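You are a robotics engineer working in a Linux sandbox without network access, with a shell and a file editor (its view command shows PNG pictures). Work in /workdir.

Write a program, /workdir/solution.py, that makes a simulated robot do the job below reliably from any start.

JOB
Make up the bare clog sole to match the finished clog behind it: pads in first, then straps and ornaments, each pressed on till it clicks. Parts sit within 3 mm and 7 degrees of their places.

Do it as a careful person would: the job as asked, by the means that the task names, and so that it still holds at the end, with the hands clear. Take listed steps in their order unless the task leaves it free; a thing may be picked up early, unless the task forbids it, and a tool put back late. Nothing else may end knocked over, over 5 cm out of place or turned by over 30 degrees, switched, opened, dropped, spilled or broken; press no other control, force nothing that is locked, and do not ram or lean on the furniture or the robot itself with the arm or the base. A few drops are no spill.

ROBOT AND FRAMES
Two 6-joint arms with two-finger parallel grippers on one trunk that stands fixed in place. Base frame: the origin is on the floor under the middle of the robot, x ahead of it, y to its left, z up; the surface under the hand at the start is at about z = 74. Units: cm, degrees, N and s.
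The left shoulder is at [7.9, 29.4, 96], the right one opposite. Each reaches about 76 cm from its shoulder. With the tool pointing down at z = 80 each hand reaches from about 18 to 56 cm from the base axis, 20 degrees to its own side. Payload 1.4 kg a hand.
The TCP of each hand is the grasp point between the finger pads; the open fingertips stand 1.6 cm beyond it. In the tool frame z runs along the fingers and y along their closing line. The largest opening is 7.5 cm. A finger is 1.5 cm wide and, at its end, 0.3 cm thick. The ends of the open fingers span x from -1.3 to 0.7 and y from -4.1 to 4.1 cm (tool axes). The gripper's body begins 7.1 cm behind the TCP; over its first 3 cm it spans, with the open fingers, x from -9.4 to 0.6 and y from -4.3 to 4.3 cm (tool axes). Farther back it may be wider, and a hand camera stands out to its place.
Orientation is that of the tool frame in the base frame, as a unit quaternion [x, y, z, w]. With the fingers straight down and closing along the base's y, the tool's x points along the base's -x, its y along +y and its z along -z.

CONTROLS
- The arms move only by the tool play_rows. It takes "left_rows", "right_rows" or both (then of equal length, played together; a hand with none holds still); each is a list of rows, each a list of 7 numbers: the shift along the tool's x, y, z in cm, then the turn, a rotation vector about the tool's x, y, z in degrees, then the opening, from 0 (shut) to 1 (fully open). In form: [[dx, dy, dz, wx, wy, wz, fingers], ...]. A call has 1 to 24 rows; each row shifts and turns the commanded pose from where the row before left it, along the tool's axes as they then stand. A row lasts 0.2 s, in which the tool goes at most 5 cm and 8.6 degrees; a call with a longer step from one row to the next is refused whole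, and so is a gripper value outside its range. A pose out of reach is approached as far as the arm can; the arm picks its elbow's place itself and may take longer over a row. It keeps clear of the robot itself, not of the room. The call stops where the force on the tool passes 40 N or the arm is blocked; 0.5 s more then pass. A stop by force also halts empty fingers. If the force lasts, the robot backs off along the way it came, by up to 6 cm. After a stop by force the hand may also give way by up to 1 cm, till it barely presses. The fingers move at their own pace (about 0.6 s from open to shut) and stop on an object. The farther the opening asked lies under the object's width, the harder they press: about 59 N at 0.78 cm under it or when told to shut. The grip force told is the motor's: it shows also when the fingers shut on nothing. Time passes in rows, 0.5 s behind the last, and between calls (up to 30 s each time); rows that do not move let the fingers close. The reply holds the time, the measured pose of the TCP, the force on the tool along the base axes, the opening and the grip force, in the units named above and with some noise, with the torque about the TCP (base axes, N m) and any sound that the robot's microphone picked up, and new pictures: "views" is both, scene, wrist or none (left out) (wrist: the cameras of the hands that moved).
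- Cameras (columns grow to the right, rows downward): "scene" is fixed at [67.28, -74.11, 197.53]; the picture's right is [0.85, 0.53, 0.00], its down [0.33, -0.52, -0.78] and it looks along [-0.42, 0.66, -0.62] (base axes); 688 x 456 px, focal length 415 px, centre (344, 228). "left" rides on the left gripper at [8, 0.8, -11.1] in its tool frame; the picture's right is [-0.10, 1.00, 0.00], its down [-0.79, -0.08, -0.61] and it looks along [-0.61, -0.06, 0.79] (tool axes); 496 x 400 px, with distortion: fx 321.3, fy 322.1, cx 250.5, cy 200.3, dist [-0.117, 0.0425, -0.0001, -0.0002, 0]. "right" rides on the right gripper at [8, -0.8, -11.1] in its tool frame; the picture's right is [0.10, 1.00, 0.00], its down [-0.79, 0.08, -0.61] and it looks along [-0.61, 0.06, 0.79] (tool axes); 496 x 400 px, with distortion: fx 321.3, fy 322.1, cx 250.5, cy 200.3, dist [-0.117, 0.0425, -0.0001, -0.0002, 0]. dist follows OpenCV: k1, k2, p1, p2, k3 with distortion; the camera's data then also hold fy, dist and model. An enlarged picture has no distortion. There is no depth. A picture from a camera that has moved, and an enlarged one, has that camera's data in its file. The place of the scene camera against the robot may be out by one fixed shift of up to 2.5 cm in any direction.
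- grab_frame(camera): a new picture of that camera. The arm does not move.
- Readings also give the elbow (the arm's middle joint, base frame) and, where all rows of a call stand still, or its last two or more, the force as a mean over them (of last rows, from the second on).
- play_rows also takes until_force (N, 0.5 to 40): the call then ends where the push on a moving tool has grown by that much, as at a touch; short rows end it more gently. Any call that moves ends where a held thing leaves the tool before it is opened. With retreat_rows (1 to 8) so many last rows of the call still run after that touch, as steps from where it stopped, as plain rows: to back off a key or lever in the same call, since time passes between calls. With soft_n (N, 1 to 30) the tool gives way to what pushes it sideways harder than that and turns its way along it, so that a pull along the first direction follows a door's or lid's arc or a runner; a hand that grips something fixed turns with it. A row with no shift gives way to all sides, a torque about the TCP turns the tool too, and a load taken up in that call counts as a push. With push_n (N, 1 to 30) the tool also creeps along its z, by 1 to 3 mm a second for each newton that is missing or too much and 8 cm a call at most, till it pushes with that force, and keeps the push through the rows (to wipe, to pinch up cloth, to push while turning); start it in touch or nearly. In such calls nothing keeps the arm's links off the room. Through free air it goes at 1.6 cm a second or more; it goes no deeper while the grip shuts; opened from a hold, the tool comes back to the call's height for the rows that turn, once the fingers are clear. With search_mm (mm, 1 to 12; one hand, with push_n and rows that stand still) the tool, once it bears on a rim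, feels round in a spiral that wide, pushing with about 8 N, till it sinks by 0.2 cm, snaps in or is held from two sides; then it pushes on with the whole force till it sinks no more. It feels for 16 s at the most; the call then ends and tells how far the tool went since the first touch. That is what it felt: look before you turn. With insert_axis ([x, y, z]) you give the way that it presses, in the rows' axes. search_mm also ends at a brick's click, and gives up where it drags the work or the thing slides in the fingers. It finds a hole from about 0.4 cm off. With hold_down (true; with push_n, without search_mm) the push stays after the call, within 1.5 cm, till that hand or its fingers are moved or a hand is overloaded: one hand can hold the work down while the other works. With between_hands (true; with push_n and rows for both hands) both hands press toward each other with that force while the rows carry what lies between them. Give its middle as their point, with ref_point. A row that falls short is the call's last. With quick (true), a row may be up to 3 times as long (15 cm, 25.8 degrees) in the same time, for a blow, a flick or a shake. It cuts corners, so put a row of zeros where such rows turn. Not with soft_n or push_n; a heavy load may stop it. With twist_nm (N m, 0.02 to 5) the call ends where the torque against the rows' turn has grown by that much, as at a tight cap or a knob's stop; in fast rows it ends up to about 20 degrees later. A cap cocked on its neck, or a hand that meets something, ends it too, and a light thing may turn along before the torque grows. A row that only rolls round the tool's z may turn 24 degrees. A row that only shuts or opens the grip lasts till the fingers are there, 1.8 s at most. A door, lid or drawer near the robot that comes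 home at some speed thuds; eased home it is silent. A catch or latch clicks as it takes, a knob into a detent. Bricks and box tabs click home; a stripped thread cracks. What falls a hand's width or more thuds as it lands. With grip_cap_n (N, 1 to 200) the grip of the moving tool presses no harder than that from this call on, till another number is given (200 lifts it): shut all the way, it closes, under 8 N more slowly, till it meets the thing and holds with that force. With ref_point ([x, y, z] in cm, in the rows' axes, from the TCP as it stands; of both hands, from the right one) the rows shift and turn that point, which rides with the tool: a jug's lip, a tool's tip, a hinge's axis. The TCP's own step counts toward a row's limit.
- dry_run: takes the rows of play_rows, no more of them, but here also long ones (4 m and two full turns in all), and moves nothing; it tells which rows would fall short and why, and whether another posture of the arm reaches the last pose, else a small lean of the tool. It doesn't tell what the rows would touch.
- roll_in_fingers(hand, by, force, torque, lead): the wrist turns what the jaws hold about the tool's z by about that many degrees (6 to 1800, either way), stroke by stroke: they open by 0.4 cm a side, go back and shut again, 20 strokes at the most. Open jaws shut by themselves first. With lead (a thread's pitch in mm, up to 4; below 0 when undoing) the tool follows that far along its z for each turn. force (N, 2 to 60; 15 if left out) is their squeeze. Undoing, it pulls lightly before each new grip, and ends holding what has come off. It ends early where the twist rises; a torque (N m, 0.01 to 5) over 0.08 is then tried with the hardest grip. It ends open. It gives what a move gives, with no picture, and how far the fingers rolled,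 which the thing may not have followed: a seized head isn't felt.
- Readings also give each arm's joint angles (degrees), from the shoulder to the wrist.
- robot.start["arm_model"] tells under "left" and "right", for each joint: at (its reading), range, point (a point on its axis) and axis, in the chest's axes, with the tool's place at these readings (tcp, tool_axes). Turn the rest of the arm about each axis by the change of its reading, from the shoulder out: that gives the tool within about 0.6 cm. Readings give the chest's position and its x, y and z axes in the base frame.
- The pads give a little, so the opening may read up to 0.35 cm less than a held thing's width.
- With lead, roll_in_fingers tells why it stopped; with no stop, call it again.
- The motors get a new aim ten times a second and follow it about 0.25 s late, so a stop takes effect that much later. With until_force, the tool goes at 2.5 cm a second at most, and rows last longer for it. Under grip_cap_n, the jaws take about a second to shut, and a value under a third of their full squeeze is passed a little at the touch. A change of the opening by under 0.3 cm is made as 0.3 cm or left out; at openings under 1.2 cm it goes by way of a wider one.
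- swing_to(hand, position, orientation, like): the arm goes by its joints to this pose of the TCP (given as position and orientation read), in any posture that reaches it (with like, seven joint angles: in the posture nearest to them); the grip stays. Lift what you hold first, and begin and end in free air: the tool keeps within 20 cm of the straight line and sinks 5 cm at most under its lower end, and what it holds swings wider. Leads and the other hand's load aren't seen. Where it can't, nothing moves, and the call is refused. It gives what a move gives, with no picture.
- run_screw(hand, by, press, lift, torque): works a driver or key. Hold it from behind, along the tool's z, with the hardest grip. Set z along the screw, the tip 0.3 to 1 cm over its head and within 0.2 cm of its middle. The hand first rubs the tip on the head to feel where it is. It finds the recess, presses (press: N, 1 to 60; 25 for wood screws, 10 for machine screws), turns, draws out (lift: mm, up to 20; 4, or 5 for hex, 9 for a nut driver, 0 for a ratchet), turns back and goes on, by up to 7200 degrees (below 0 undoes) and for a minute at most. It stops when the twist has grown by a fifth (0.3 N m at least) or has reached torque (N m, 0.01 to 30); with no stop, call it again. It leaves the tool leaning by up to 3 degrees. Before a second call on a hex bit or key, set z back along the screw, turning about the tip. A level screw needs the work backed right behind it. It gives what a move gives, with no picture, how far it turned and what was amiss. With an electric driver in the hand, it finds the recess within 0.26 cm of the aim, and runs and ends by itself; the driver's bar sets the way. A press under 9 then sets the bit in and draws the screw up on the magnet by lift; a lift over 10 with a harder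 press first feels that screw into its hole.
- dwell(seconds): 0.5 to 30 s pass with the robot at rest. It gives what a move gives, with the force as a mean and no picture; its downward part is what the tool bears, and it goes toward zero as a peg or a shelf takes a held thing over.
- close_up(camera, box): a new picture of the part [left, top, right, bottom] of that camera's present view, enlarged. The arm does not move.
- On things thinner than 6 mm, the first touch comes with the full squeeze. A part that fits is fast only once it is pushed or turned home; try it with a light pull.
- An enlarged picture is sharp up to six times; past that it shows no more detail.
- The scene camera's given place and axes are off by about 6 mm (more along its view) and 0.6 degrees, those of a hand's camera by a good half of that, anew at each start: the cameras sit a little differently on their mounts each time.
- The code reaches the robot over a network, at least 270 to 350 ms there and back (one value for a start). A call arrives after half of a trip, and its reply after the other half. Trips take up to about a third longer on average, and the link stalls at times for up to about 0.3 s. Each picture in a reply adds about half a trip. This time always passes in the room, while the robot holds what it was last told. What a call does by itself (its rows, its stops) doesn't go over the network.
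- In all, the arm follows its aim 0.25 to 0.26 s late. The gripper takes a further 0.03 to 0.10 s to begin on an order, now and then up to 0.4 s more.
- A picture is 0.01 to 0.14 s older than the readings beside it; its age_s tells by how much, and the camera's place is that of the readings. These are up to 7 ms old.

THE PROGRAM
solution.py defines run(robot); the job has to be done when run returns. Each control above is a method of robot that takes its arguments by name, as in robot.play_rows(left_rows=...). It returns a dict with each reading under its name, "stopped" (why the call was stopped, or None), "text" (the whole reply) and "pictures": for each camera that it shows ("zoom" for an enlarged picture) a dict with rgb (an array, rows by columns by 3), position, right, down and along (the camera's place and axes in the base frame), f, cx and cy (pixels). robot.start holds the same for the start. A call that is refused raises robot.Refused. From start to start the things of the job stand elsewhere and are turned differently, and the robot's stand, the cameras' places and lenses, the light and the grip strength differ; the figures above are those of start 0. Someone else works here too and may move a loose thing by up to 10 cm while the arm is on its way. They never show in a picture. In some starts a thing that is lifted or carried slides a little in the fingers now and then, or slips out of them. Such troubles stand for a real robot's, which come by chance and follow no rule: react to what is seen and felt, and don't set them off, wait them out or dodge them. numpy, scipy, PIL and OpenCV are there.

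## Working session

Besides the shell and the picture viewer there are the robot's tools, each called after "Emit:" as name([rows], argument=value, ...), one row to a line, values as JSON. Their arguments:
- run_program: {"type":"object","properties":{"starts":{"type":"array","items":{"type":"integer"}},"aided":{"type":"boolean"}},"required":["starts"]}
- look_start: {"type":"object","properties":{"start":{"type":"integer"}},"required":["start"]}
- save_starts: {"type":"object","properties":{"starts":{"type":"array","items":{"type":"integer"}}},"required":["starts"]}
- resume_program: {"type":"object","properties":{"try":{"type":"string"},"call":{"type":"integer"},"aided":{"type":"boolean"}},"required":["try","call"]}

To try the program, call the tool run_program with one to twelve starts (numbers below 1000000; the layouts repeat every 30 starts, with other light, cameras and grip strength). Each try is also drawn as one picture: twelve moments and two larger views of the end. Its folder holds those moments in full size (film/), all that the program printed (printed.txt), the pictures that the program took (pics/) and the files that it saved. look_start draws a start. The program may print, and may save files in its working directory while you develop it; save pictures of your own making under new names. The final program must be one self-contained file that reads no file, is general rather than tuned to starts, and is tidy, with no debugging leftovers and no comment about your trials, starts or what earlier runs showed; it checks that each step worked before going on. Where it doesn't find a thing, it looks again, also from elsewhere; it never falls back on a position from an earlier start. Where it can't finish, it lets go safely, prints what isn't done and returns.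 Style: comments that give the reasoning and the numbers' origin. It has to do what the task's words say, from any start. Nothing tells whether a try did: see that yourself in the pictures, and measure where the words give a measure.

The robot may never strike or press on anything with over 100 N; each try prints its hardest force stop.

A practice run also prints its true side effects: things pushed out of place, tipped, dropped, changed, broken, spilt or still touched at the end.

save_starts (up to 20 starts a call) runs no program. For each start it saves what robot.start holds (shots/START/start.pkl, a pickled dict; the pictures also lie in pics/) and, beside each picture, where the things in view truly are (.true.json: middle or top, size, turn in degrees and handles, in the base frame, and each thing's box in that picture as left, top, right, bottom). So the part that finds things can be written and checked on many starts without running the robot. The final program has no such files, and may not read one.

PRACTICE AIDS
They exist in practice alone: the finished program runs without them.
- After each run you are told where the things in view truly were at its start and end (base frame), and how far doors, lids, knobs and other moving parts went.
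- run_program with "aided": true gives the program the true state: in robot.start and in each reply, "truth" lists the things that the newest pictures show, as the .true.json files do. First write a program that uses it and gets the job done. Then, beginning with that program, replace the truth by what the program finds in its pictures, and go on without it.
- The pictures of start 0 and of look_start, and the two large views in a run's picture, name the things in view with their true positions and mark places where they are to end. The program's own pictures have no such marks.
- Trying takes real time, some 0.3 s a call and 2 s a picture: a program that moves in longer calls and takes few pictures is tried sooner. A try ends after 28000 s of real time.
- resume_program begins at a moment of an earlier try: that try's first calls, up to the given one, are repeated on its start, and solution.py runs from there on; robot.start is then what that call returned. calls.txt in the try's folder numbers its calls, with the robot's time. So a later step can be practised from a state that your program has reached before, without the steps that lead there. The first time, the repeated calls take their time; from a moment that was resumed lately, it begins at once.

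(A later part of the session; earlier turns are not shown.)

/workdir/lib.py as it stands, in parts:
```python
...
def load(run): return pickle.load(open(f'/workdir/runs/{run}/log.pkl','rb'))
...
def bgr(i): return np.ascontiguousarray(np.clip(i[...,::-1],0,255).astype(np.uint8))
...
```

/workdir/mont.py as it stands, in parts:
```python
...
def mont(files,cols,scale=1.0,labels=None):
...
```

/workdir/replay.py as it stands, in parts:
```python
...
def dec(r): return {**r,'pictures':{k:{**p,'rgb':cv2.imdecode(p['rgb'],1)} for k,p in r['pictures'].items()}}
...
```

```bash
cd /workdir && cat src/e_find.py src/f_plan.py
```

```text
# ----------------------------------------------------------------------------- finding things

WORK_AREA = np.array([(12.0, -42.0), (88.0, 60.0)])      # what the two arms can reach of the bench


def spread_of(place, across, up, tip, spin):
    """A Fit's spread, in the thing's own axes, from one along and about the level and the vertical."""
    vertical = np.abs(place[2, :3]) > 0.7
    return np.r_[np.where(vertical, up, across), np.where(vertical, spin, tip)]


def fit_near(thing, shot, place, spread, reaches, others=()):
    """Refine a thing's pose from a guess in the base frame. The fit's `place` is the result there."""
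    camera = shot.camera
    fit = Fit(thing, shot.view, inv(camera) @ place, spread_of(place, *spread), reaches, shot.hidden(others))
    fit.place = camera @ fit.pose
    return fit


def search_sole(sole, shot):
    """Find the bare sole anywhere in a picture: match its shape from above, then fit the best matches."""
    cell, corner, half = 0.5, np.array([0.0, -45.0]), 30
    x, y = np.meshgrid(corner[0] + cell * np.arange(200), corner[1] + cell * np.arange(230))
    points = apply(inv(shot.camera), np.stack([x, y, np.full_like(x, BENCH_Z + SOLE_HEIGHT)], -1))
    pixels = shot.view.project(points)
    seen = (shot.view.holds(pixels, 1) & (np.linalg.norm(points[..., :2], axis=-1) < 1.2 * points[..., 2])
            & (sample(shot.hidden(), pixels) == 0)).astype(np.float32)
    colours = sample(shot.view.rgb, pixels)
    wood, mat = likeness("wood", colours) * seen, likeness("mat", colours) * seen
    inner = np.zeros((2 * half + 1, 2 * half + 1), np.float32)
    cv2.fillPoly(inner, [np.round(SOLE_OUTLINE / cell + half).astype(np.int32)], 1)
    around = cv2.dilate(inner, cv2.getStructuringElement(cv2.MORPH_ELLIPSE, (9, 9))) - inner
    matches = []
    for yaw in range(0, 180, 6):
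        spin = cv2.getRotationMatrix2D((half, half), -yaw, 1)
        inside, ring = (cv2.warpAffine(m, spin, m.shape) for m in (inner, around))
        for flip in (1, -1):     # wood inside and mat around count for it, their opposites against it
            match = (cv2.matchTemplate(2 * wood - seen, inside[::flip, ::flip].copy(), cv2.TM_CCORR)
                     + cv2.matchTemplate(mat - 1.5 * wood, ring[::flip, ::flip].copy(), cv2.TM_CCORR))
            _, value, _, spot = cv2.minMaxLoc(match)
            matches.append((value, yaw + 90 - 90 * flip, corner + cell * (np.array(spot) + half)))
    best, tried = None, []
    for _, yaw, spot in sorted(matches, key=lambda m: -m[0]):
        if len(tried) < 5 and not any(abs(wrap(yaw - a)) < 15 and np.linalg.norm(spot - b) < 4 for a, b in tried):
            tried.append((yaw, spot))
            guess = shift(*spot, BENCH_Z + SOLE_HEIGHT) @ turn(z=yaw)
            fit = fit_near(sole, shot, guess, (3, 1.5, 3, 10), (12, 8, 6, 4, 3, 2))
            if fit.score > 0.75 and fit.count > 80 and (best is None or fit.count > best.count):
                best = fit
                if best.score > 0.9:
                    break
    return best


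def colour_mask(shot, colour):
    """Where the picture has a colour, with stitches filled in and thin fringes taken away."""
    mask, block = (likeness(colour, shot.view.rgb) > 0.5).astype(np.uint8), np.ones((3, 3))
    return cv2.morphologyEx(cv2.morphologyEx(mask, cv2.MORPH_CLOSE, block), cv2.MORPH_OPEN, block)


def fit_part(part, shot, place, spread, reaches, others=()):
    """As fit_near. `merit` also asks that the colour fills the outline and ends there; `shown` is the share in sight."""
    fit = fit_near(part, shot, place, spread, reaches, others)
    free = 1 - shot.hidden(others, 1)
    drawn = part.solid.paint(shot.view, fit.pose, shot.view.blank())
    border = int(0.4 * shot.view.focal[0] / max(fit.pose[2, 3], 5)) + 1
    coloured = colour_mask(shot, part.colour) & free & cv2.dilate(drawn, np.ones((2 * border + 1,) * 2))
    inside = shot.view.holds(shot.view.project(apply(fit.pose, part.solid.points)), 0).mean()
    fit.shown = inside * (drawn & free).sum() / max(drawn.sum(), 1)
    fit.cover = (drawn & coloured).sum() / max((drawn & free | coloured).sum(), 1)
    fit.merit = fit.score * fit.cover
    return fit


def match_patch(part, shot, patch, floor, others):
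    """The best fit of a part resting at height `floor` to a patch of its colour, or None.

    Every rest and heading is drawn over the patch; the two that cover it best are refined.
    """
    view, camera = shot.view, shot.camera
    to_camera, free = inv(camera), 1 - shot.hidden(others, 1)

    def drawn(place):
        return part.solid.paint(view, to_camera @ place, view.blank()) & free

    def ground(mask, z):
        moments = cv2.moments(mask)
        ray = camera[:3, :3] @ view.rays(np.array([moments["m10"], moments["m01"]]) / max(moments["m00"], 1))
        return camera[:3, 3] + ray * (z - camera[2, 3]) / min(ray[2], -0.05)

    guesses, area = [], np.count_nonzero(patch)
    for rest in part.rests:
        middle = apply(rest, part.solid.points.mean(0))
        spot = ground(patch, floor + middle[2])
        if not (WORK_AREA[0] < spot[:2]).all() or not (spot[:2] < WORK_AREA[1]).all():
            return None
        for yaw in range(0, part.symmetry if lean(rest) < 45 else 360, 15):
            place = shift(*spot) @ turn(z=yaw) @ shift(*-middle) @ rest
            mask = drawn(place)
            if not 0.15 < np.count_nonzero(mask) / area < 6:
                break
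            place = shift(*(spot - ground(mask, spot[2]))) @ place
            mask = drawn(place)
            guesses.append((np.count_nonzero(mask & patch) / np.count_nonzero(mask | patch), place))
    fits = [fit_part(part, shot, place, (1, 0.15, 0.5, 15), (6, 4, 3, 2), others)
            for cover, place in sorted(guesses, key=lambda g: -g[0])[:2] if cover > 0.45]
    return max(fits, key=lambda fit: fit.merit, default=None)


def search_part(part, shot, floor, others=()):
    """Likely places of a part resting at height `floor`, best first. Known things (`others`) are left out."""
    mask = colour_mask(shot, part.colour) & (1 - shot.hidden(others, 1))
    count, labels, stats, _ = cv2.connectedComponentsWithStats(mask)
    fits = [match_patch(part, shot, (labels == i).astype(np.uint8), floor, others)
            for i in range(1, count) if stats[i, 4] > 40]
    return sorted((fit for fit in fits if fit and fit.merit > 0.35 and fit.shown > 0.6), key=lambda fit: -fit.merit)


# ----------------------------------------------------------------------------- planning


class Block:
    """A box that is only ever in the way."""

    def __init__(self, place, low, high):
        self.pose, self.boxes = place, [(np.array(low), np.array(high))]
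        corners = np.array([(high[0], high[1]), (low[0], high[1]), (low[0], low[1]), (high[0], low[1])])
        self.paint = Solid.prism(corners, [(low[2], 1), (high[2], 1)]).paint


class Bench:
    """What is known to lie where."""

    def __init__(self):
        self.pads, self.straps, self.ornaments = make_parts()
        self.parts = self.pads + self.straps + self.ornaments
        self.sole = Sole(self.parts)
        self.pattern = []         # the riser and the finished clog on it
        self.mat = np.zeros((WORK_AREA[1] - WORK_AREA[0]).astype(int), bool)      # 1 cm cells seen to be mat
        # Until everything has been seen, the hands stay above the highest thing, the finished clog.
        self.unseen = [Block(shift(z=BENCH_Z), (10, -80, 0), (100, 80, 14))]

    def things(self, *without):
        return [t for t in [self.sole] + self.parts + self.pattern if t.pose is not None and t not in without]

    def known(self, *without):
        return [(thing, thing.pose) for thing in self.things(*without)]

    def clearance(self, balls, *without, floor=True):
        """The least gap between balls (x, y, z, radius in the base frame) and the bench with its things."""
        gap = (balls[:, 2] - balls[:, 3]).min() - BENCH_Z if floor else 99.0
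        for thing in self.things(*without) + self.unseen:
            points = apply(inv(thing.pose), balls[:, :3])
            for low, high in thing.boxes:
                out = np.maximum(low - points, points - high)
                distance = np.linalg.norm(np.maximum(out, 0), axis=1) + np.minimum(out.max(1), 0)
                gap = min(gap, (distance - balls[:, 3]).min())
        return gap

    def note_mat(self, shot):
        cells = np.moveaxis(np.indices(self.mat.shape), 0, -1) + WORK_AREA[0] + 0.5
        points = apply(inv(shot.camera), np.dstack([cells, np.full(self.mat.shape, BENCH_Z)]))
        pixels = shot.view.project(points)
        seen = shot.view.holds(pixels) & (np.linalg.norm(points[..., :2], axis=-1) < points[..., 2])
        self.mat |= seen & (sample(colour_mask(shot, "mat") & (1 - shot.hidden()), pixels) > 0)

    def on_mat(self, points):
        """Whether all these points lie over the mat. Beyond it stand other people's things, of unknown height."""
        outline = cv2.convexHull(np.argwhere(cv2.erode(self.mat.astype(np.uint8), np.ones((3, 3)))).astype(np.float32))
        return all(cv2.pointPolygonTest(outline, tuple(map(float, p[:2] - WORK_AREA[0])), True) > -2 for p in points)


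def moved_balls(place, balls):
    return np.c_[apply(place, balls[:, :3]), balls[:, 3]]


def part_balls(part):
    return np.c_[part.solid.points[::5], np.zeros(len(part.solid.points[::5]))]


def grip_from_above(tilt, lowest, band):
    """Tool pose whose fingers close along y, reach down to `lowest`, and bear on a band of heights around x = 0."""
    tool = turn(y=-tilt) @ DOWN
    (z0, front, back0, _), (z1, _, back1, _) = Fingers.SECTIONS[:2]
    along, across = (k.ravel() for k in np.mgrid[0:1:30j, 0:1:15j])
    width = front - back0 - (back1 - back0) * along
    face = apply(tool, np.c_[front - across * width, 0 * along, z0 + (z1 - z0) * along])
    rise = lowest - face[:, 2].min()
    bearing = (face[:, 2] + rise > band[0]) & (face[:, 2] + rise < band[1])
    return shift(-np.average(face[bearing, 0], weights=width[bearing]), 0, rise) @ tool


class Grasp:
    """A way to hold a part: the tool's pose in the part's frame, the width held and the opening before."""

    def __init__(self, tool, width, opening):
        self.tool, self.width, self.opening = tool, width, opening


def top_grasp(part, tilt):
    """The grip for seating a part. It leaves free as much of a pad or ornament as has to go in first."""
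    if isinstance(part, Strap):      # across the crown, so that both feet are pushed alike
        tool = turn(z=90) @ grip_from_above(tilt, part.height - 1.3, (part.height - 0.4, part.height))
    else:
        tool = grip_from_above(tilt, 0.38 if isinstance(part, Pad) else 0.22, (0, part.height))
    return Grasp(tool, part.width, part.width + 1.6)


def leg_grasp(strap, side, facing, tilt):
    """The grip on the straight part of one leg of a lying strap."""
    tool = shift(1.2, side * strap.half_span) @ turn(z=facing) @ grip_from_above(tilt, 1.0, (0, 2))
    return Grasp(inv(LYING) @ tool, 0.4, 1.8)


class Move:
    """One arm takes a part and brings it to `to`: a pose on the mat, or in the sole's frame if it is `home`."""

    def __init__(self, arm, grasp, to, home):
        self.arm, self.grasp, self.to, self.home = arm, grasp, to, home


class Planner:
    """Chooses the arm and the grip. The tool can only lean about its closing line, which keeps the
    fingers flat on the part; leaning forwards adds up to 17 cm of reach."""

    TILTS = (0, 8, 16, 23, 30, 36)
    # A lying strap is taken with the tool leaning 46 degrees over its crown, and turned up till it is
    # 6 degrees short of upright: that leaves the camera, then the gripper, 2 cm above the mat. It
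    # drops the rest by itself, as the highest strap does from anywhere within 15 degrees.
    RIGHTING_TILT = 46
    NEARLY_UP = shift(x=1) @ turn(y=6) @ shift(x=-1)

    def __init__(self, arms, bench):
        self.arms, self.bench = arms, bench

    def cost(self, arm, part, place, grasp, *touching):
        """How awkward it is to hold the part there, and to come from 4 cm above; infinite if impossible."""
        tool = place @ grasp.tool
        q = arm.solve(tool)
        if q is None or arm.solve(shift(z=4) @ tool, q) is None:
            return np.inf
        balls = moved_balls(tool, Fingers(grasp.opening).balls)
        gap = self.bench.clearance(balls, part, *touching, floor=False)
        low = balls[(balls[:, 3] > 1) & (balls[:, 2] - balls[:, 3] < BENCH_Z + 7)]
        if gap < 0.15 or not self.bench.on_mat(low):
            return np.inf
        return max(55 - q[2], 0) / 8 + (q[5] / 90) ** 2 + ((q[4] - 90) / 35) ** 2 + 2 * max(1 - gap, 0)

    def cheapest(self, arm, part, place, grasp, *touching):
        """The cost and turn of the best of the part's like-looking headings."""
        return min((self.cost(arm, part, place @ turn(z=spin), grasp, *touching), spin)
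                   for spin in range(0, 360, part.symmetry))

    def ways_to_take(self, part, place):
        """(cost, arm, grasp) for an upright part, the cheapest first."""
        ways = []
        for arm in self.arms:
            for tilt in self.TILTS:
                grasp = top_grasp(part, tilt)
                cost, spin = self.cheapest(arm, part, place, grasp)
                if cost < np.inf:
                    ways.append((cost + tilt / 8, arm, Grasp(turn(z=spin) @ grasp.tool, grasp.width, grasp.opening)))
        return sorted(ways, key=lambda way: way[0])

    def straight_home(self, part, place):
        """The cheapest single move from there to the part's seat, or None."""
        sole, best, least = self.bench.sole, None, np.inf
        touching = (sole, part.strap) if isinstance(part, Ornament) else (sole,)
        for cost, arm, grasp in self.ways_to_take(part, place):
            if cost < least:
                more, spin = self.cheapest(arm, part, sole.pose @ part.seat, grasp, *touching)
                if cost + more < least:
                    best, least = Move(arm, grasp, part.seat @ turn(z=spin), True), cost + more
        return best

    def ways_to_take_lying(self, strap, place, facings, tilts):
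        ways = [(self.cost(arm, strap, place, grasp) + abs(tilt) / 8, arm, grasp)
                for arm in self.arms for side in (-1, 1) for facing in facings for tilt in tilts
                for grasp in [leg_grasp(strap, side, facing, tilt)]]
        return sorted((way for way in ways if way[0] < np.inf), key=lambda way: way[0])

    def to_the_mat(self, part, ways, rest, good):
        """The shortest move to a free spot of the mat from which `good` can go on, or None."""
        spots = [np.array((x, y)) for x in range(24, 60, 4) for y in range(-24, 44, 4)]
        spots = [spot for spot in sorted([part.pose[:2, 3]] + spots, key=lambda spot: (
            np.linalg.norm(spot - part.pose[:2, 3]) + np.linalg.norm(spot - self.bench.sole.pose[:2, 3])))
            if self.bench.clearance(np.array([(*spot, BENCH_Z + 1, 0)]), part, floor=False) > 4]
        for spot in spots:
            options = []
            for yaw in range(0, 360, 30):
                place = shift(*spot, BENCH_Z) @ turn(z=yaw) @ rest
                balls = moved_balls(place, part_balls(part))
                if self.bench.clearance(balls, part, floor=False) > 2.5 and self.bench.on_mat(balls[::8]):
                    options += [(cost + self.cost(arm, part, place, grasp), Move(arm, grasp, place, False))
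                                for cost, arm, grasp in ways[:3]]
            for cost, move in sorted(options, key=lambda option: option[0])[:4]:
                if cost < ways[0][0] + 4 and good(move.to):
                    return move
        return None

    def next_move(self, part):
        if lean(part.pose) < 45:
            move = self.straight_home(part, part.pose)
            ways = [] if move else self.ways_to_take(part, part.pose)
            if ways:     # neither arm reaches both the part and its seat: hand it on by way of the mat
                move = self.to_the_mat(part, ways, np.eye(4), lambda place: self.straight_home(part, place))
        else:
            def ways_to_right(place):
                return self.ways_to_take_lying(part, place, [180], [self.RIGHTING_TILT])

            ways = ways_to_right(part.pose)
            move = ways and self.to_the_mat(part, ways, self.NEARLY_UP, lambda place: self.ways_to_take(
                part, place @ inv(self.NEARLY_UP)))
            ways = [] if move else self.ways_to_take_lying(part, part.pose, [0, 180], (-15,) + self.TILTS)
            if ways:     # no room or reach to right it where it is: lay it down elsewhere first
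                move = self.to_the_mat(part, ways, LYING, ways_to_right)
        if not move:
            raise Setback("no arm reaches it")
        return move
```

```bash
cd /workdir && cat src/g_job.py dev.py hooks.py replay.py build.sh lib.py
```

```text
# ----------------------------------------------------------------------------- getting about and looking


class Survey:
    """Moves the hands through free air, and finds out with their cameras where everything is."""

    # Spots to look at, each seen with about 15 cm around it: first the middle of the mat, then its margins.
    SPOTS = [(44, 12), (30, 8), (58, 10), (56, 34), (42, 36), (28, 34), (28, -12), (42, -12), (56, -12),
             (68, -10), (56, -28), (40, -30), (24, -26), (20, 0), (20, 22), (24, 46), (42, 50), (60, 48),
             (70, 36), (68, 22), (66, 2)]

    def __init__(self, robot):
        self.arms = self.left, self.right = Arm(robot, "left"), Arm(robot, "right")
        self.bench = Bench()
        self.busy = list(self.arms)      # the arms that aren't parked
        self.load = None                 # (part, its pose in the tool's frame) while one is held

    def gap_at(self, arm, q, balls):
        held = self.load[:1] if self.load else ()
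        return self.bench.clearance(moved_balls(arm.tool(q), balls), *held)

    def travel(self, arm, goal, opening=None):
        """Go to these angles by the joints, raising the shoulder on the way as far as is needed to clear all."""
        balls = Fingers(max(arm.opening, opening or 0)).balls
        if self.load:
            balls = np.vstack([balls, moved_balls(self.load[1], part_balls(self.load[0]))])
        need = min(2.5, self.gap_at(arm, arm.q, balls) - 0.2, self.gap_at(arm, goal, balls) - 0.2)
        for rise in (0, 3, 6, 10, 15, 22):
            up, path = np.array([0, -rise, 0, 0, 0, 0]), []
            for a, b in ((arm.q, arm.q + up), (arm.q + up, goal + up), (goal + up, goal)):
                way = difference(arm.tool(b), arm.tool(a))
                count = int(np.ceil(max(np.linalg.norm(way[:3]) / 3, np.abs(b - a).max() / 6.5)))
                path += [a + (b - a) * (i + 1) / count for i in range(count)]
            if all(self.gap_at(arm, q, balls) > need for q in path):
                break
        arm.follow(path + [goal], opening, learn=False)
        if arm.stopped:
            raise Setback("the arm was stopped on its way")

    def use(self, arm):
        """Only one arm is over the work at a time; the other waits beside its shoulder, 22 cm up."""
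        for other in self.busy:
            if other is not arm:
                self.travel(other, other.solve(shift(26, 1.37 * other.points[0, 1], BENCH_Z + 23) @ DOWN))
        self.busy = [arm] if arm else []

    def look(self, arm, point, distance, yaw=0, tilt=0, roll=0):
        """A picture with the point a little above the fingertips, from as near the wished angles as can be."""
        out = np.asarray(point) - arm.points[0]
        bearing = np.degrees(np.arctan2(out[1], out[0]))
        balls = Fingers(0.5).balls
        for _, more, lean_more, scale in sorted((abs(a) / 2 + abs(b) + 60 * abs(c - 1), a, b, c) for a in (0, -25, 25)
                                                for b in range(-24, 57, 8) for c in (1, 0.85, 1.2, 1.45)):
            tool = turn(z=bearing) @ turn(y=-tilt - lean_more) @ turn(x=roll) @ turn(z=yaw + more) @ DOWN
            tool = shift(*(point - apply(tool @ arm.mount, scale * distance * unit(np.array([0, -0.3, 1]))))) @ tool
            q = arm.solve(tool)
            if q is not None and tilt + lean_more < 45 and self.gap_at(arm, q, balls) > 2:
                self.use(arm)
                self.travel(arm, q, 0.5)
                return arm.shoot()
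        return None

    def look_at(self, point, distance):
        """As look, with the nearer arm if it can."""
        for arm in sorted(self.arms, key=lambda arm: np.linalg.norm(arm.points[0] - point) - 8 * (arm in self.busy)):
            shot = self.look(arm, point, distance)
            if shot:
                return shot
        return None

    def shots(self, spots, z=BENCH_Z):
        for spot in spots:
            shot = self.look_at(np.array([*spot, z]), 32)
            if shot:
                self.bench.note_mat(shot)
                yield shot

    def find_sole(self):
        sole = self.bench.sole
        spots = ([] if sole.pose is None else [sole.pose[:2, 3]]) + self.SPOTS
        for shot in self.shots(spots, BENCH_Z + SOLE_HEIGHT):
            fit = search_sole(sole, shot)
            if fit:
                return sole.put(fit.place)
        raise Setback("the bare sole is nowhere to be seen")

    def calibrate(self):
        """Show each camera its own fingers and the sole from seven sides."""
        sole = self.bench.sole
        for _ in range(4):
            self.find_sole()
            sightings, finger_fits = [], []
            for arm in sorted(self.arms, key=lambda arm: arm not in self.busy):
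                for yaw, tilt, roll, distance in ((0, 0, 0, 28), (50, 10, 0, 28), (75, 25, 12, 28), (10, 30, 20, 36),
                                                  (-10, 30, -20, 28), (-75, 20, -12, 28), (-45, 0, 0, 34)):
                    shot = self.look(arm, sole.pose[:3, 3], distance, yaw, tilt, roll)
                    fit = shot and fit_near(sole, shot, sole.pose, (2, 1.5, 3, 4), (24, 16, 10, 6, 4, 3, 2))
                    if shot and fit.score < 0.8:
                        fit = search_sole(sole, shot)
                    if fit:
                        sightings.append((shot, fit))
                        sole.put(fit.place)
                finger_fits += [(arm, fit) for fit in self.see_fingers(arm)]
            if all(sum(shot.arm is arm for shot, _ in sightings) >= 4 for arm in self.arms):
                place, miss = calibrate(self.arms, sightings, finger_fits)
                sole.put(place)
                if miss < 0.4:       # more than that, and the sole was moved meanwhile
                    return
        raise Setback("the cameras could not be calibrated")

    def see_fingers(self, arm):
        """Fits of the fingers' outline. Wide open, their distance apart also tells how far away they are."""
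        arm.play([arm.aim] * 2, FULL_OPENING)
        shot = arm.shoot()
        fit = Fit(shot.fingers, shot.view, inv(arm.mount), (0.4, 0.4, 0.4, 0.3, 0.3, 0.3), (14, 10, 6, 4, 3, 2))
        if fit.score < 0.6:
            return []
        zoom = arm.zoom(shot, arm.tool()[:3, 3], 11)
        fit = Fit(zoom.fingers, zoom.view, inv(arm.mount), (0.4, 0.4, 0.4, 0.3, 0.3, 0.3), (4, 3, 2), start=fit.pose)
        return [fit]

    def confirm(self, part, shot, fit, others, kinds=None):
        """Refit a likely part in an enlarged picture; gives that fit if it is good and no other kind fits better."""
        zoom = shot.arm.zoom(shot, apply(fit.place, part.solid.points.mean(0)), 2.2 * np.ptp(part.solid.points, axis=0).max() + 2)
        fits = [fit_part(kind, zoom, fit.place, (0.5, 0.2, 1, 10), (12, 8, 5, 3, 2), others) for kind in [part] + (kinds or [])]
        return fits[0] if fits[0].merit > 0.5 and fits[0].merit >= max(f.merit for f in fits) else None

    def read_pattern(self):
        """Find the finished clog behind the sole, and read off which strap carries the flower, and how."""
        bench = self.bench
        pads, straps, ornaments = make_parts()
        clog, flower, top = Sole(pads + straps), ornaments[-1], BENCH_Z + RISER[2] + SOLE_HEIGHT
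        for part in clog.parts:
            part.seated = True
        x, y = bench.sole.pose[:2, 3]
        for shot in self.shots([(max(x + 18, 60) + a, y + b) for a in (0, 8, -8) for b in (0, -12, 12)], top):
            guesses = [fit.place @ turn(z=spin) @ inv(strap.seat) for strap in straps[1:] for spin in (0, 180)
                       for fit in search_part(strap, shot, top - strap.depth)[:1] if lean(fit.place) < 45]
            fits = [fit_near(clog, shot, guess, (1, 0.3, 1, 6), (12, 8, 6, 4, 3, 2)) for guess in guesses]
            fit = max(fits, key=lambda fit: fit.count, default=None)
            if not fit or fit.score < 0.45 or fit.count < 50:
                continue
            clog.put(fit.place)
            zoom = shot.arm.zoom(shot, apply(straps[1].pose, (0, 0, straps[1].height)), 14)
            fits = [(fit_part(flower, zoom, strap.pose @ shift(z=strap.height) @ turn(z=spin), (0.5, 0.4, 1, 15),
                              (12, 8, 5, 3, 2)), i) for i, strap in enumerate(straps) for spin in (0, 20, 40)]
            fit, chosen = max(fits, key=lambda pair: pair[0].merit)
            if fit.merit > 0.2:
                break
        else:
            raise Setback("the finished clog is nowhere to be seen")
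        half = np.array(RISER) / 2
        bench.pattern = [Block(clog.pose, (-half[0], -half[1], BENCH_Z - top), (half[0], half[1], 0)),
                         Block(clog.pose, (-0.5, -4.5, 0), (10.2, 4.5, 6.4))]
        *brass, flower = bench.ornaments
        for i, strap in enumerate(bench.straps):
            ornament = flower if i == chosen else brass.pop()
            ornament.strap, ornament.seat = strap, strap.seat @ shift(z=strap.height)
        flower.seat = flower.seat @ turn(z=wrap(heading(inv(clog.pose) @ fit.place), 60))

    def scan(self, shot):
        """Look in a picture for the parts whose place isn't known, the big ones first: they carry brass too."""
        bench = self.bench
        for part in bench.straps + bench.pads + bench.ornaments:
            if part.pose is None:
                others = bench.known()
                for fit in search_part(part, shot, BENCH_Z, others)[:3]:
                    rivals = [pad for pad in bench.pads if pad is not part] if isinstance(part, Pad) else []
                    fit = self.confirm(part, shot, fit, others, rivals)
                    if fit:
                        part.pose = fit.place
                        break

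    def find_parts(self, parts):
        for shot in self.shots(self.SPOTS):
            self.scan(shot)
            if all(part.pose is not None for part in parts):
                break


def run(robot):
    job = Survey(robot)
    job.calibrate()
    job.read_pattern()
    job.find_parts(job.bench.parts)
    job.bench.unseen = []


# ============================== dev harness (not part of the final program)
import pickle, time, traceback, os, sys
np.set_printoptions(suppress=True, linewidth=200, precision=2)
class DEV:
    replies = []; fits = []; n = 0; truth = {}; job = None; t = 0; replay = False
class Rec:
    def __init__(s, robot):
        s.robot = robot; s.start = robot.start; s.Refused = getattr(robot, 'Refused', Exception); s.keep('start', {}, robot.start)
    def keep(s, name, kw, r):
        d = dict(r); DEV.t = r.get('time_s', DEV.t)
        if r.get('truth'):
            for nm in {t['name'] for t in r['truth']}: DEV.truth[nm] = [t for t in r['truth'] if t['name'] == nm]
            DEV.fresh = {t['name'] for t in r['truth']}
        DEV.n = len(DEV.replies)
        if not DEV.replay:
            d['pictures'] = {k: {**p, 'rgb': cv2.imencode('.png', p['rgb'], [16, 1])[1]} for k, p in (r.get('pictures') or {}).items()}
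        DEV.replies.append((name, kw, d))
        if name != 'start':
            for l in r.get('text', '').split('\n'):
                if l and not l.startswith(('left_', 'right_', 'time', 'chest', 'left joints', 'right joints')) and name == 'play_rows': say('   TEXT', l[:200])
    def __getattr__(s, name):
        def call(**kw):
            r = getattr(s.robot, name)(**kw); s.keep(name, kw, r); return r
        return call
LOG = []
def say(*a):
    LOG.append('[%d %.0fs] ' % (DEV.n, DEV.t) + ' '.join(str(x) for x in a))
    if DEV.replay: print(LOG[-1])
TN = {'long pad': 'long clog pad', 'round pad': 'round clog pad', 'yellow strap': 'yellow clog strap', 'red strap': 'red clog strap', 'blue strap': 'blue clog strap'}
def centre(thing, place):
    if isinstance(thing, Sole): return apply(place, (0, 0, -1.7))
    return apply(place, (0, 0, (thing.height + .55) / 2 if isinstance(thing, Strap) else .45 if isinstance(thing, Ornament) else .4))
def vs_truth(thing, place):
    nm = 'bare clog sole' if isinstance(thing, Sole) else TN.get(thing.name, thing.name); c = centre(thing, place)
    if nm not in DEV.truth: return ''
    t = min(DEV.truth[nm], key=lambda t: np.linalg.norm(c - t['centre']))
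    return 'vs truth%s %s yaw %.1f/%s tilt %s' % ('' if nm in DEV.fresh else '(old)', c - t['centre'], heading(place), t['yaw'], t['tilt'])
_fit_near = fit_near
def fit_near(thing, shot, place, spread, reaches, others=()):
    f = _fit_near(thing, shot, place, spread, reaches, others); DEV.fits.append((DEV.n, thing, shot, f, shot.hidden(others) if DEV.replay else None)) if DEV.replay else None
    return f
def hook(cls, name, after=None, before=None):
    old = getattr(cls, name) if not isinstance(cls, dict) else cls[name]
    def new(*a, **k):
        if before: before(*a, **k)
        r = old(*a, **k)
        if after: after(r, *a, **k)
        return r
    if isinstance(cls, dict): cls[name] = new
    else: setattr(cls, name, new)
_run = run
def run(robot):
    t0 = time.process_time()
    try: _run(Rec(robot))
    except Exception: say('EXC', traceback.format_exc()[-1500:]); print('EXC', traceback.format_exc()[-600:])
    if not DEV.replay:
        pickle.dump(DEV.replies, open('replies.pkl', 'wb')); open('log.txt', 'w').write('\n'.join(LOG))
    print('cpu %.0f' % (time.process_time() - t0))
def _cal(r, arms, sightings, ff):
    say('calib miss %.2f' % r[1], 'n', len(sightings), 'scores', [round(f.score, 2) for _, f in sightings], 'fing', [round(f.score, 2) for _, f in ff], vs_truth(DEV.job.bench.sole, r[0]))
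    for a in arms: say('   ', a.side, a.offsets, unstep(inv(a.given_mount) @ a.mount))
hook(globals(), 'calibrate', _cal)
hook(Survey, '__init__', lambda r, s, robot: setattr(DEV, 'job', s))
hook(Survey, 'read_pattern', lambda r, s: say('pattern', s.bench.pattern[0].pose[:3, 3], heading(s.bench.pattern[0].pose), [(o.name, o.strap.name, round(heading(o.seat), 1)) for o in s.bench.ornaments]))
hook(Survey, 'confirm', lambda r, s, part, shot, fit, *a: say('confirm', part.name, fit.place[:3, 3], 'coarse %.2f' % fit.merit, 'REJECTED' if r is None else 'score %.2f cover %.2f shown %.2f ' % (r.score, r.cover, r.shown) + vs_truth(part, r.place)))
hook(Survey, 'find_parts', lambda r, s, parts: say('find_parts missing', [p.name for p in parts if p.pose is None]))
"""python3 replay.py RUN  : run the current src offline on the recorded replies; import for DEV.fits / show()"""
exec(open('/workdir/lib.py').read())
for _f in('dev.py','hooks.py'): exec(compile(open('/workdir/'+_f).read(),_f,'exec'),globals())
class End(BaseException): pass
def dec(r): return {**r,'pictures':{k:{**p,'rgb':cv2.imdecode(p['rgb'],1)} for k,p in r['pictures'].items()}}
class Fake:
    def __init__(s,run,upto): s.R=pickle.load(open(f'/workdir/runs/{run}/replies.pkl','rb')); s.start=dec(s.R[0][2]); s.i=0; s.upto=upto
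    def __getattr__(s,name):
        def call(**kw):
            s.i+=1
            if s.i>=len(s.R) or s.i>s.upto: raise End
            if s.R[s.i][0]!=name: print('DIVERGED at',s.i,name,s.R[s.i][0]); raise End
            return dec(s.R[s.i][2])
        return call
def replay(r,upto=1e9):
    DEV.replay=True
    try: run(Fake(r,upto))
    except End: pass
def show(calls,out='v/a.png',cols=3,scale=1,best=True):
    ims=[];labs=[]
    for n in calls:
        F=[f for f in DEV.fits if f[0]==n]
        if not F:
            ims.append(bgr(list(DEV.replies[n][2]['pictures'].values())[0]['rgb']));labs.append(n);continue
        im=bgr(F[0][2].view.rgb); by={}
        for f in F:
            k=id(f[1]) if best else id(f)
            if k not in by or f[3].count>=by[k][3].count*.9: by[k]=f
        for _,thing,shot,f,hid in by.values(): overlay(shot.view,thing,f.pose,hid,im)
        ims.append(im); labs.append('%d '%n+' '.join('%.2f'%f[3].score for f in by.values()))
    cv2.imwrite(out,mont(ims,cols,scale,labs))
if __name__=='__main__':
    calls=[int(c) for c in sys.argv[2:]]
    if calls:
        import io,contextlib
        with contextlib.redirect_stdout(io.StringIO()): replay(sys.argv[1],max(calls))
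        show(calls)
    else: replay(sys.argv[1])
#!/bin/sh
# ./build.sh -> final program ; ./build.sh dev -> with logging harness
cd /workdir
if [ "$1" = dev ]; then cat src/*.py dev.py hooks.py > solution.py; else cat src/*.py > solution.py; fi
python3 -m py_compile solution.py
import glob as _g
for _f in sorted(_g.glob('/workdir/src/*.py')): exec(compile(open(_f).read(),_f,'exec'),globals())
import pickle,json,time,sys
from mont import mont
np.set_printoptions(suppress=True,linewidth=200,precision=3)
def load(run): return pickle.load(open(f'/workdir/runs/{run}/log.pkl','rb'))
def camT(p): return pose(nearest_rotation(np.array([p['right'],p['down'],p['along']]).T),p['position'])
def bgr(i): return np.ascontiguousarray(np.clip(i[...,::-1],0,255).astype(np.uint8))
def overlay(view,model,M,hidden=None,im=None,reach=2):
    im=bgr(view.rgb) if im is None else im; c=Cues(view,view.blank() if hidden is None else hidden,reach); model.look_for(c,M)
    if c.rows:
        R=np.concatenate(c.rows); u=view.project(apply(M,R[:,:3])); miss=abs(((u-R[:,3:5])*R[:,5:7]).sum(1))
        for q,m in zip(u,miss): cv2.circle(im,(int(q[0]*16),int(q[1]*16)),14,(0,255,0) if m<1.3 else (255,0,255),-1,cv2.LINE_AA,4)
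    return im
```

View /workdir/start0/pics/000_scene.png

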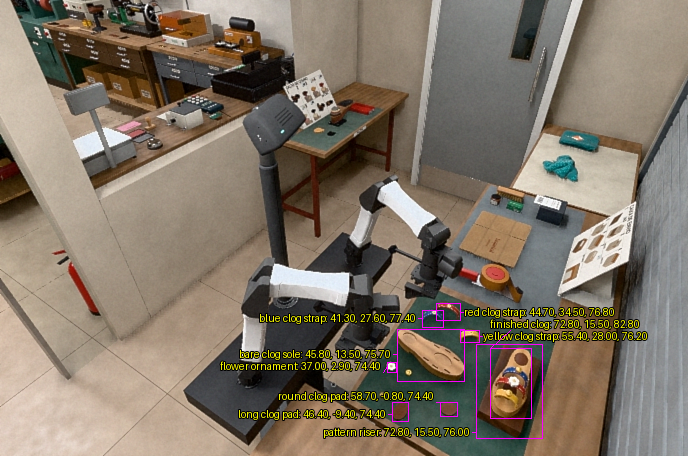

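```bash
cd /workdir && grep -n "confirm" runs/013_start2/log.txt | head -30; cat t16.py; python3 replay.py 013_start2 47 51 54 58
```

```text
5:[45 78s] confirm long pad [40.68 -3.28 73.92] coarse 0.83 score 0.98 cover 0.96 shown 1.00 vs truth [ 0.56 -0.08 -0.24] yaw 88.4/89.0 tilt 0
6:[46 78s] confirm round pad [47.46 -5.67 73.94] coarse 0.84 score 0.97 cover 0.97 shown 1.00 vs truth [ 0.68 -0.05 -0.17] yaw 98.6/-81.0 tilt 0
7:[47 78s] confirm brass ornament [41.55 15.71 74.01] coarse 0.74 REJECTED
8:[48 78s] confirm brass ornament [ 51.91 -39.57  73.97] coarse 0.38 REJECTED
9:[49 78s] confirm brass ornament [41.55 15.71 74.01] coarse 0.74 REJECTED
10:[50 78s] confirm brass ornament [ 51.91 -39.57  73.97] coarse 0.38 REJECTED
11:[51 78s] confirm flower ornament [39.78  5.69 74.04] coarse 0.54 REJECTED
12:[54 85s] confirm brass ornament [ 30.2  -11.29  74.02] coarse 0.76 REJECTED
13:[55 85s] confirm brass ornament [41.54 15.68 74.01] coarse 0.72 REJECTED
14:[56 85s] confirm brass ornament [ 30.2  -11.29  74.02] coarse 0.76 REJECTED
15:[57 85s] confirm brass ornament [41.54 15.68 74.01] coarse 0.72 REJECTED
16:[58 85s] confirm flower ornament [40.05  5.65 73.99] coarse 0.63 REJECTED
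17:[63 95s] confirm yellow strap [54.06 31.98 74.99] coarse 0.73 score 0.98 cover 0.83 shown 1.00 vs truth [ 0.68  0.43 -0.05] yaw 140.5/-125.0 tilt 90
18:[66 98s] confirm red strap [45.   41.25 74.97] coarse 0.90 score 0.94 cover 0.94 shown 1.00 vs truth [ 0.61  0.45 -0.06] yaw 136.9/112.0 tilt 90
19:[67 98s] confirm blue strap [35.76 36.32 73.96] coarse 0.65 score 0.63 cover 0.81 shown 0.82 vs truth [ 0.59  0.38 -0.17] yaw 97.5/-82.0 tilt 0
20:[68 98s] confirm brass ornament [41.4  16.01 74.02] coarse 0.78 REJECTED
21:[69 98s] confirm brass ornament [41.4  16.01 74.02] coarse 0.78 REJECTED
22:[72 103s] confirm brass ornament [41.4  16.07 74.03] coarse 0.76 REJECTED
23:[73 103s] confirm brass ornament [41.4  16.07 74.03] coarse 0.76 REJECTED
24:[74 103s] confirm flower ornament [40.11  5.73 74.01] coarse 0.60 REJECTED
25:[75 103s] confirm flower ornament [21.25 12.8  74.  ] coarse 0.49 REJECTED
26:[79 111s] confirm brass ornament [ 30.2  -10.82  73.99] coarse 0.82 REJECTED
27:[80 111s] confirm brass ornament [ 30.2  -10.82  73.99] coarse 0.82 REJECTED
28:[83 116s] confirm brass ornament [41.14 15.5  74.03] coarse 0.79 REJECTED
29:[84 116s] confirm brass ornament [41.14 15.5  74.03] coarse 0.79 REJECTED
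30:[85 116s] confirm flower ornament [39.43  5.98 74.  ] coarse 0.60 REJECTED
31:[88 120s] confirm flower ornament [72.8  48.67 73.97] coarse 0.57 REJECTED
32:[93 126s] confirm brass ornament [ 68.08 -39.82  74.  ] coarse 0.37 REJECTED
33:[94 126s] confirm brass ornament [ 68.08 -39.82  74.  ] coarse 0.37 REJECTED
34:[97 130s] confirm brass ornament [ 29.83 -11.22  74.02] coarse 0.74 REJECTED
from lib import *
from scipy.optimize import least_squares
MOUNT={'left':step([8.03,.83,-11.05,-28.4,-31.3,91.8]),'right':step([8.07,-.75,-11.15,-30.6,-27.7,81.1])}
obs=[]
for run in('008_start11','008_start12','008_start17'):
    L=load(run)
    for h in MOUNT:
        ms=[]
        for e in L['log']:
            if e['kind']=='pic' and e['h']==h:
                r=e['r']; ms.append(inv(pose(Rotation.from_quat(r[h+'_orientation']).as_matrix(),r[h+'_position']))@camT(e['pic']))
        m=np.mean(ms,0); m[:3,:3]=nearest_rotation(m[:3,:3]); print(run,h,unstep(m))
        obs.append((run,h,m,[(View(e['pic']),e['r'][h+'_grip_width'],e['kind']) for e in L['log'] if e.get('tag')=='fing' and e['h']==h]))
def solids(p,gap):
    t0,t1,zk,tk,tb,xf,xb0,xb1,xfk,g0,z1=p
    lev=[(1.6,0.55,xb0+.1,t0),(z1,0.6,xb0,t1),(zk,xfk,xb0+(xb1-xb0)*(z1-zk)/(z1+6),tk),(-6,xf,xb1,tb)]
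    return [Solid([[(f,s*(gap/2+g0),z),(f,s*(gap/2+g0+t),z),(b,s*(gap/2+g0+min(t,.3)),z),(b,s*(gap/2+g0),z)] for z,f,b,t in lev]) for s in(-1,1)]
p=np.array([.2,.3,-1.3,1.0,4.0,.6,-.5,-9.4,.6,0,1.45]); p0=p.copy(); sp=np.array([.2,.2,1,1,2,.2,.5,2,.2,.05,.1])
X=np.zeros((6,6))
def param_points(p,gap,idx):
    S=solids(p,gap); P=np.vstack([s.points for s in S]); return idx@P
for it,reach in enumerate((14,12,8,6,4,3,2,2)):
    data=[]
    for i,(run,h,m,vs) in enumerate(obs):
        for v,gap,kind in vs:
            if gap<1 or(it<2 and kind=='zoom'): continue
            M=inv(m)@step(X[i]); S=solids(p,gap); allP=np.vstack([s.points for s in S])
            for k,s in enumerate(S):
                c=Cues(v,v.blank(),reach*(2 if kind=='zoom' and reach>3 else 1)); c.outline(s,M,'finger'); R=np.concatenate(c.rows); R=R[R[:,2]>-4.8]
                # barycentric on the edges
                E=s.edges[:,:2]; a=s.points[E[:,0]]; d=s.points[E[:,1]]-a
                t=np.clip(((R[:,None,:3]-a)*d).sum(2)/((d*d).sum(1)+1e-9),0,1); dist=np.linalg.norm(a+t[...,None]*d-R[:,None,:3],axis=2); j=dist.argmin(1)
                W=np.zeros((len(R),len(allP))); n=np.arange(len(R)); W[n,E[j,0]+k*len(s.points)]+=1-t[n,j]; W[n,E[j,1]+k*len(s.points)]+=t[n,j]
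                data.append((i,v,gap,W,R))
    def res(x):
        pp=x[:len(p)]; XX=x[len(p):].reshape(6,6); o=[]; cache={}
        for i,v,gap,W,R in data:
            if gap not in cache: cache[gap]=np.vstack([s.points for s in solids(pp,gap)])
            u=v.project(apply(inv(obs[i][2])@step(XX[i]),W@cache[gap])); o.append(((u-R[:,3:5])*R[:,5:7]).sum(1)*.3)
        return np.r_[np.concatenate(o),(pp-p0)/sp*.3,(XX/[.4,.4,.4,.4,.4,.4]).ravel()*.3]
    s=least_squares(res,np.r_[p,X.ravel()],loss='cauchy',f_scale=max(.25,reach/12),max_nfev=6)
    p=s.x[:len(p)]; X=s.x[len(p):].reshape(6,6); r=s.fun[:-47]/.3
    print(reach,p,len(r),np.median(abs(r)))
print(X)
ims=[]
for i in (0,1,3):
  for k in (0,3):
    v,gap,kind=obs[i][3][k]; im=bgr(v.rgb*1.3)
    for s in solids(p,gap):
        for q in s.outline(v,inv(obs[i][2])@step(X[i]))[1]: cv2.circle(im,(int(q[0]*16),int(q[1]*16)),12,(0,255,0),-1,cv2.LINE_AA,4)
    ims.append(im)
cv2.imwrite('v/a.png',mont(ims,3))
```

View /workdir/v/a.png

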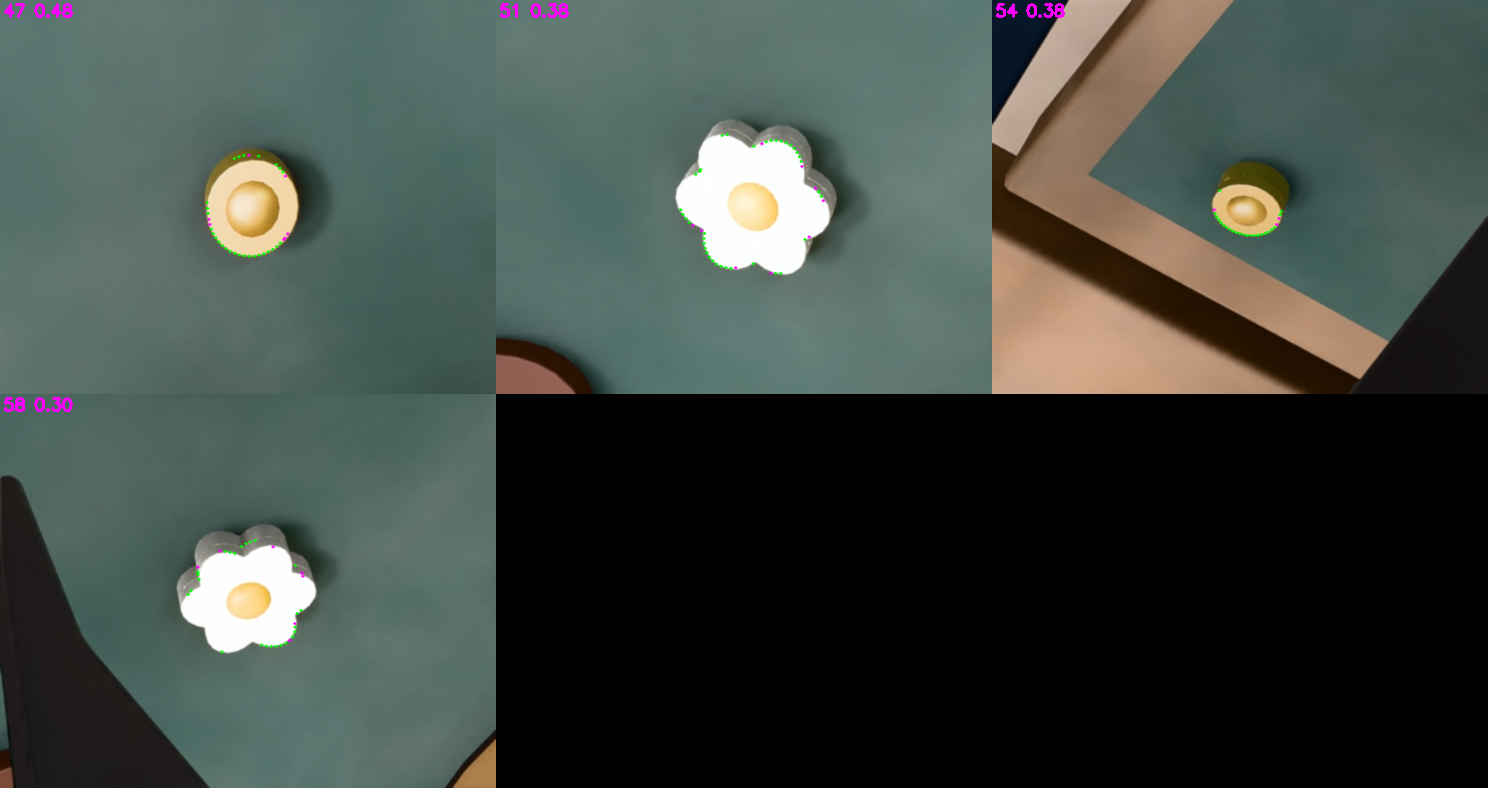

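```bash
cd /workdir && cat > t20.py <<'E'
from replay import *
import re
ims=[];labs=[]
for run in('013_start2','013_start5'):
    R=pickle.load(open(f'runs/{run}/replies.pkl','rb'))
    for l in open(f'runs/{run}/log.txt'):
        m=re.match(r'\[(\d+) .*confirm (brass|flower).*coarse (\S+)',l)
        if m and float(m[3])>.5:
            n=int(m[1]); p=dec(R[n][2])['pictures']['zoom']
            if labs and labs[-1][1]==l.split(']')[1]: continue
            ims.append(cv2.resize(bgr(p['rgb'][100:300,148:348]),None,fx=1.25,fy=1.25,interpolation=cv2.INTER_CUBIC)); labs.append((n,l.split(']')[1]))
print(len(ims))
cv2.imwrite('v/a.png',mont(ims[:30],6,1,[l[0] for l in labs][:30]))
E
python3 t20.py
```

```text
39
```

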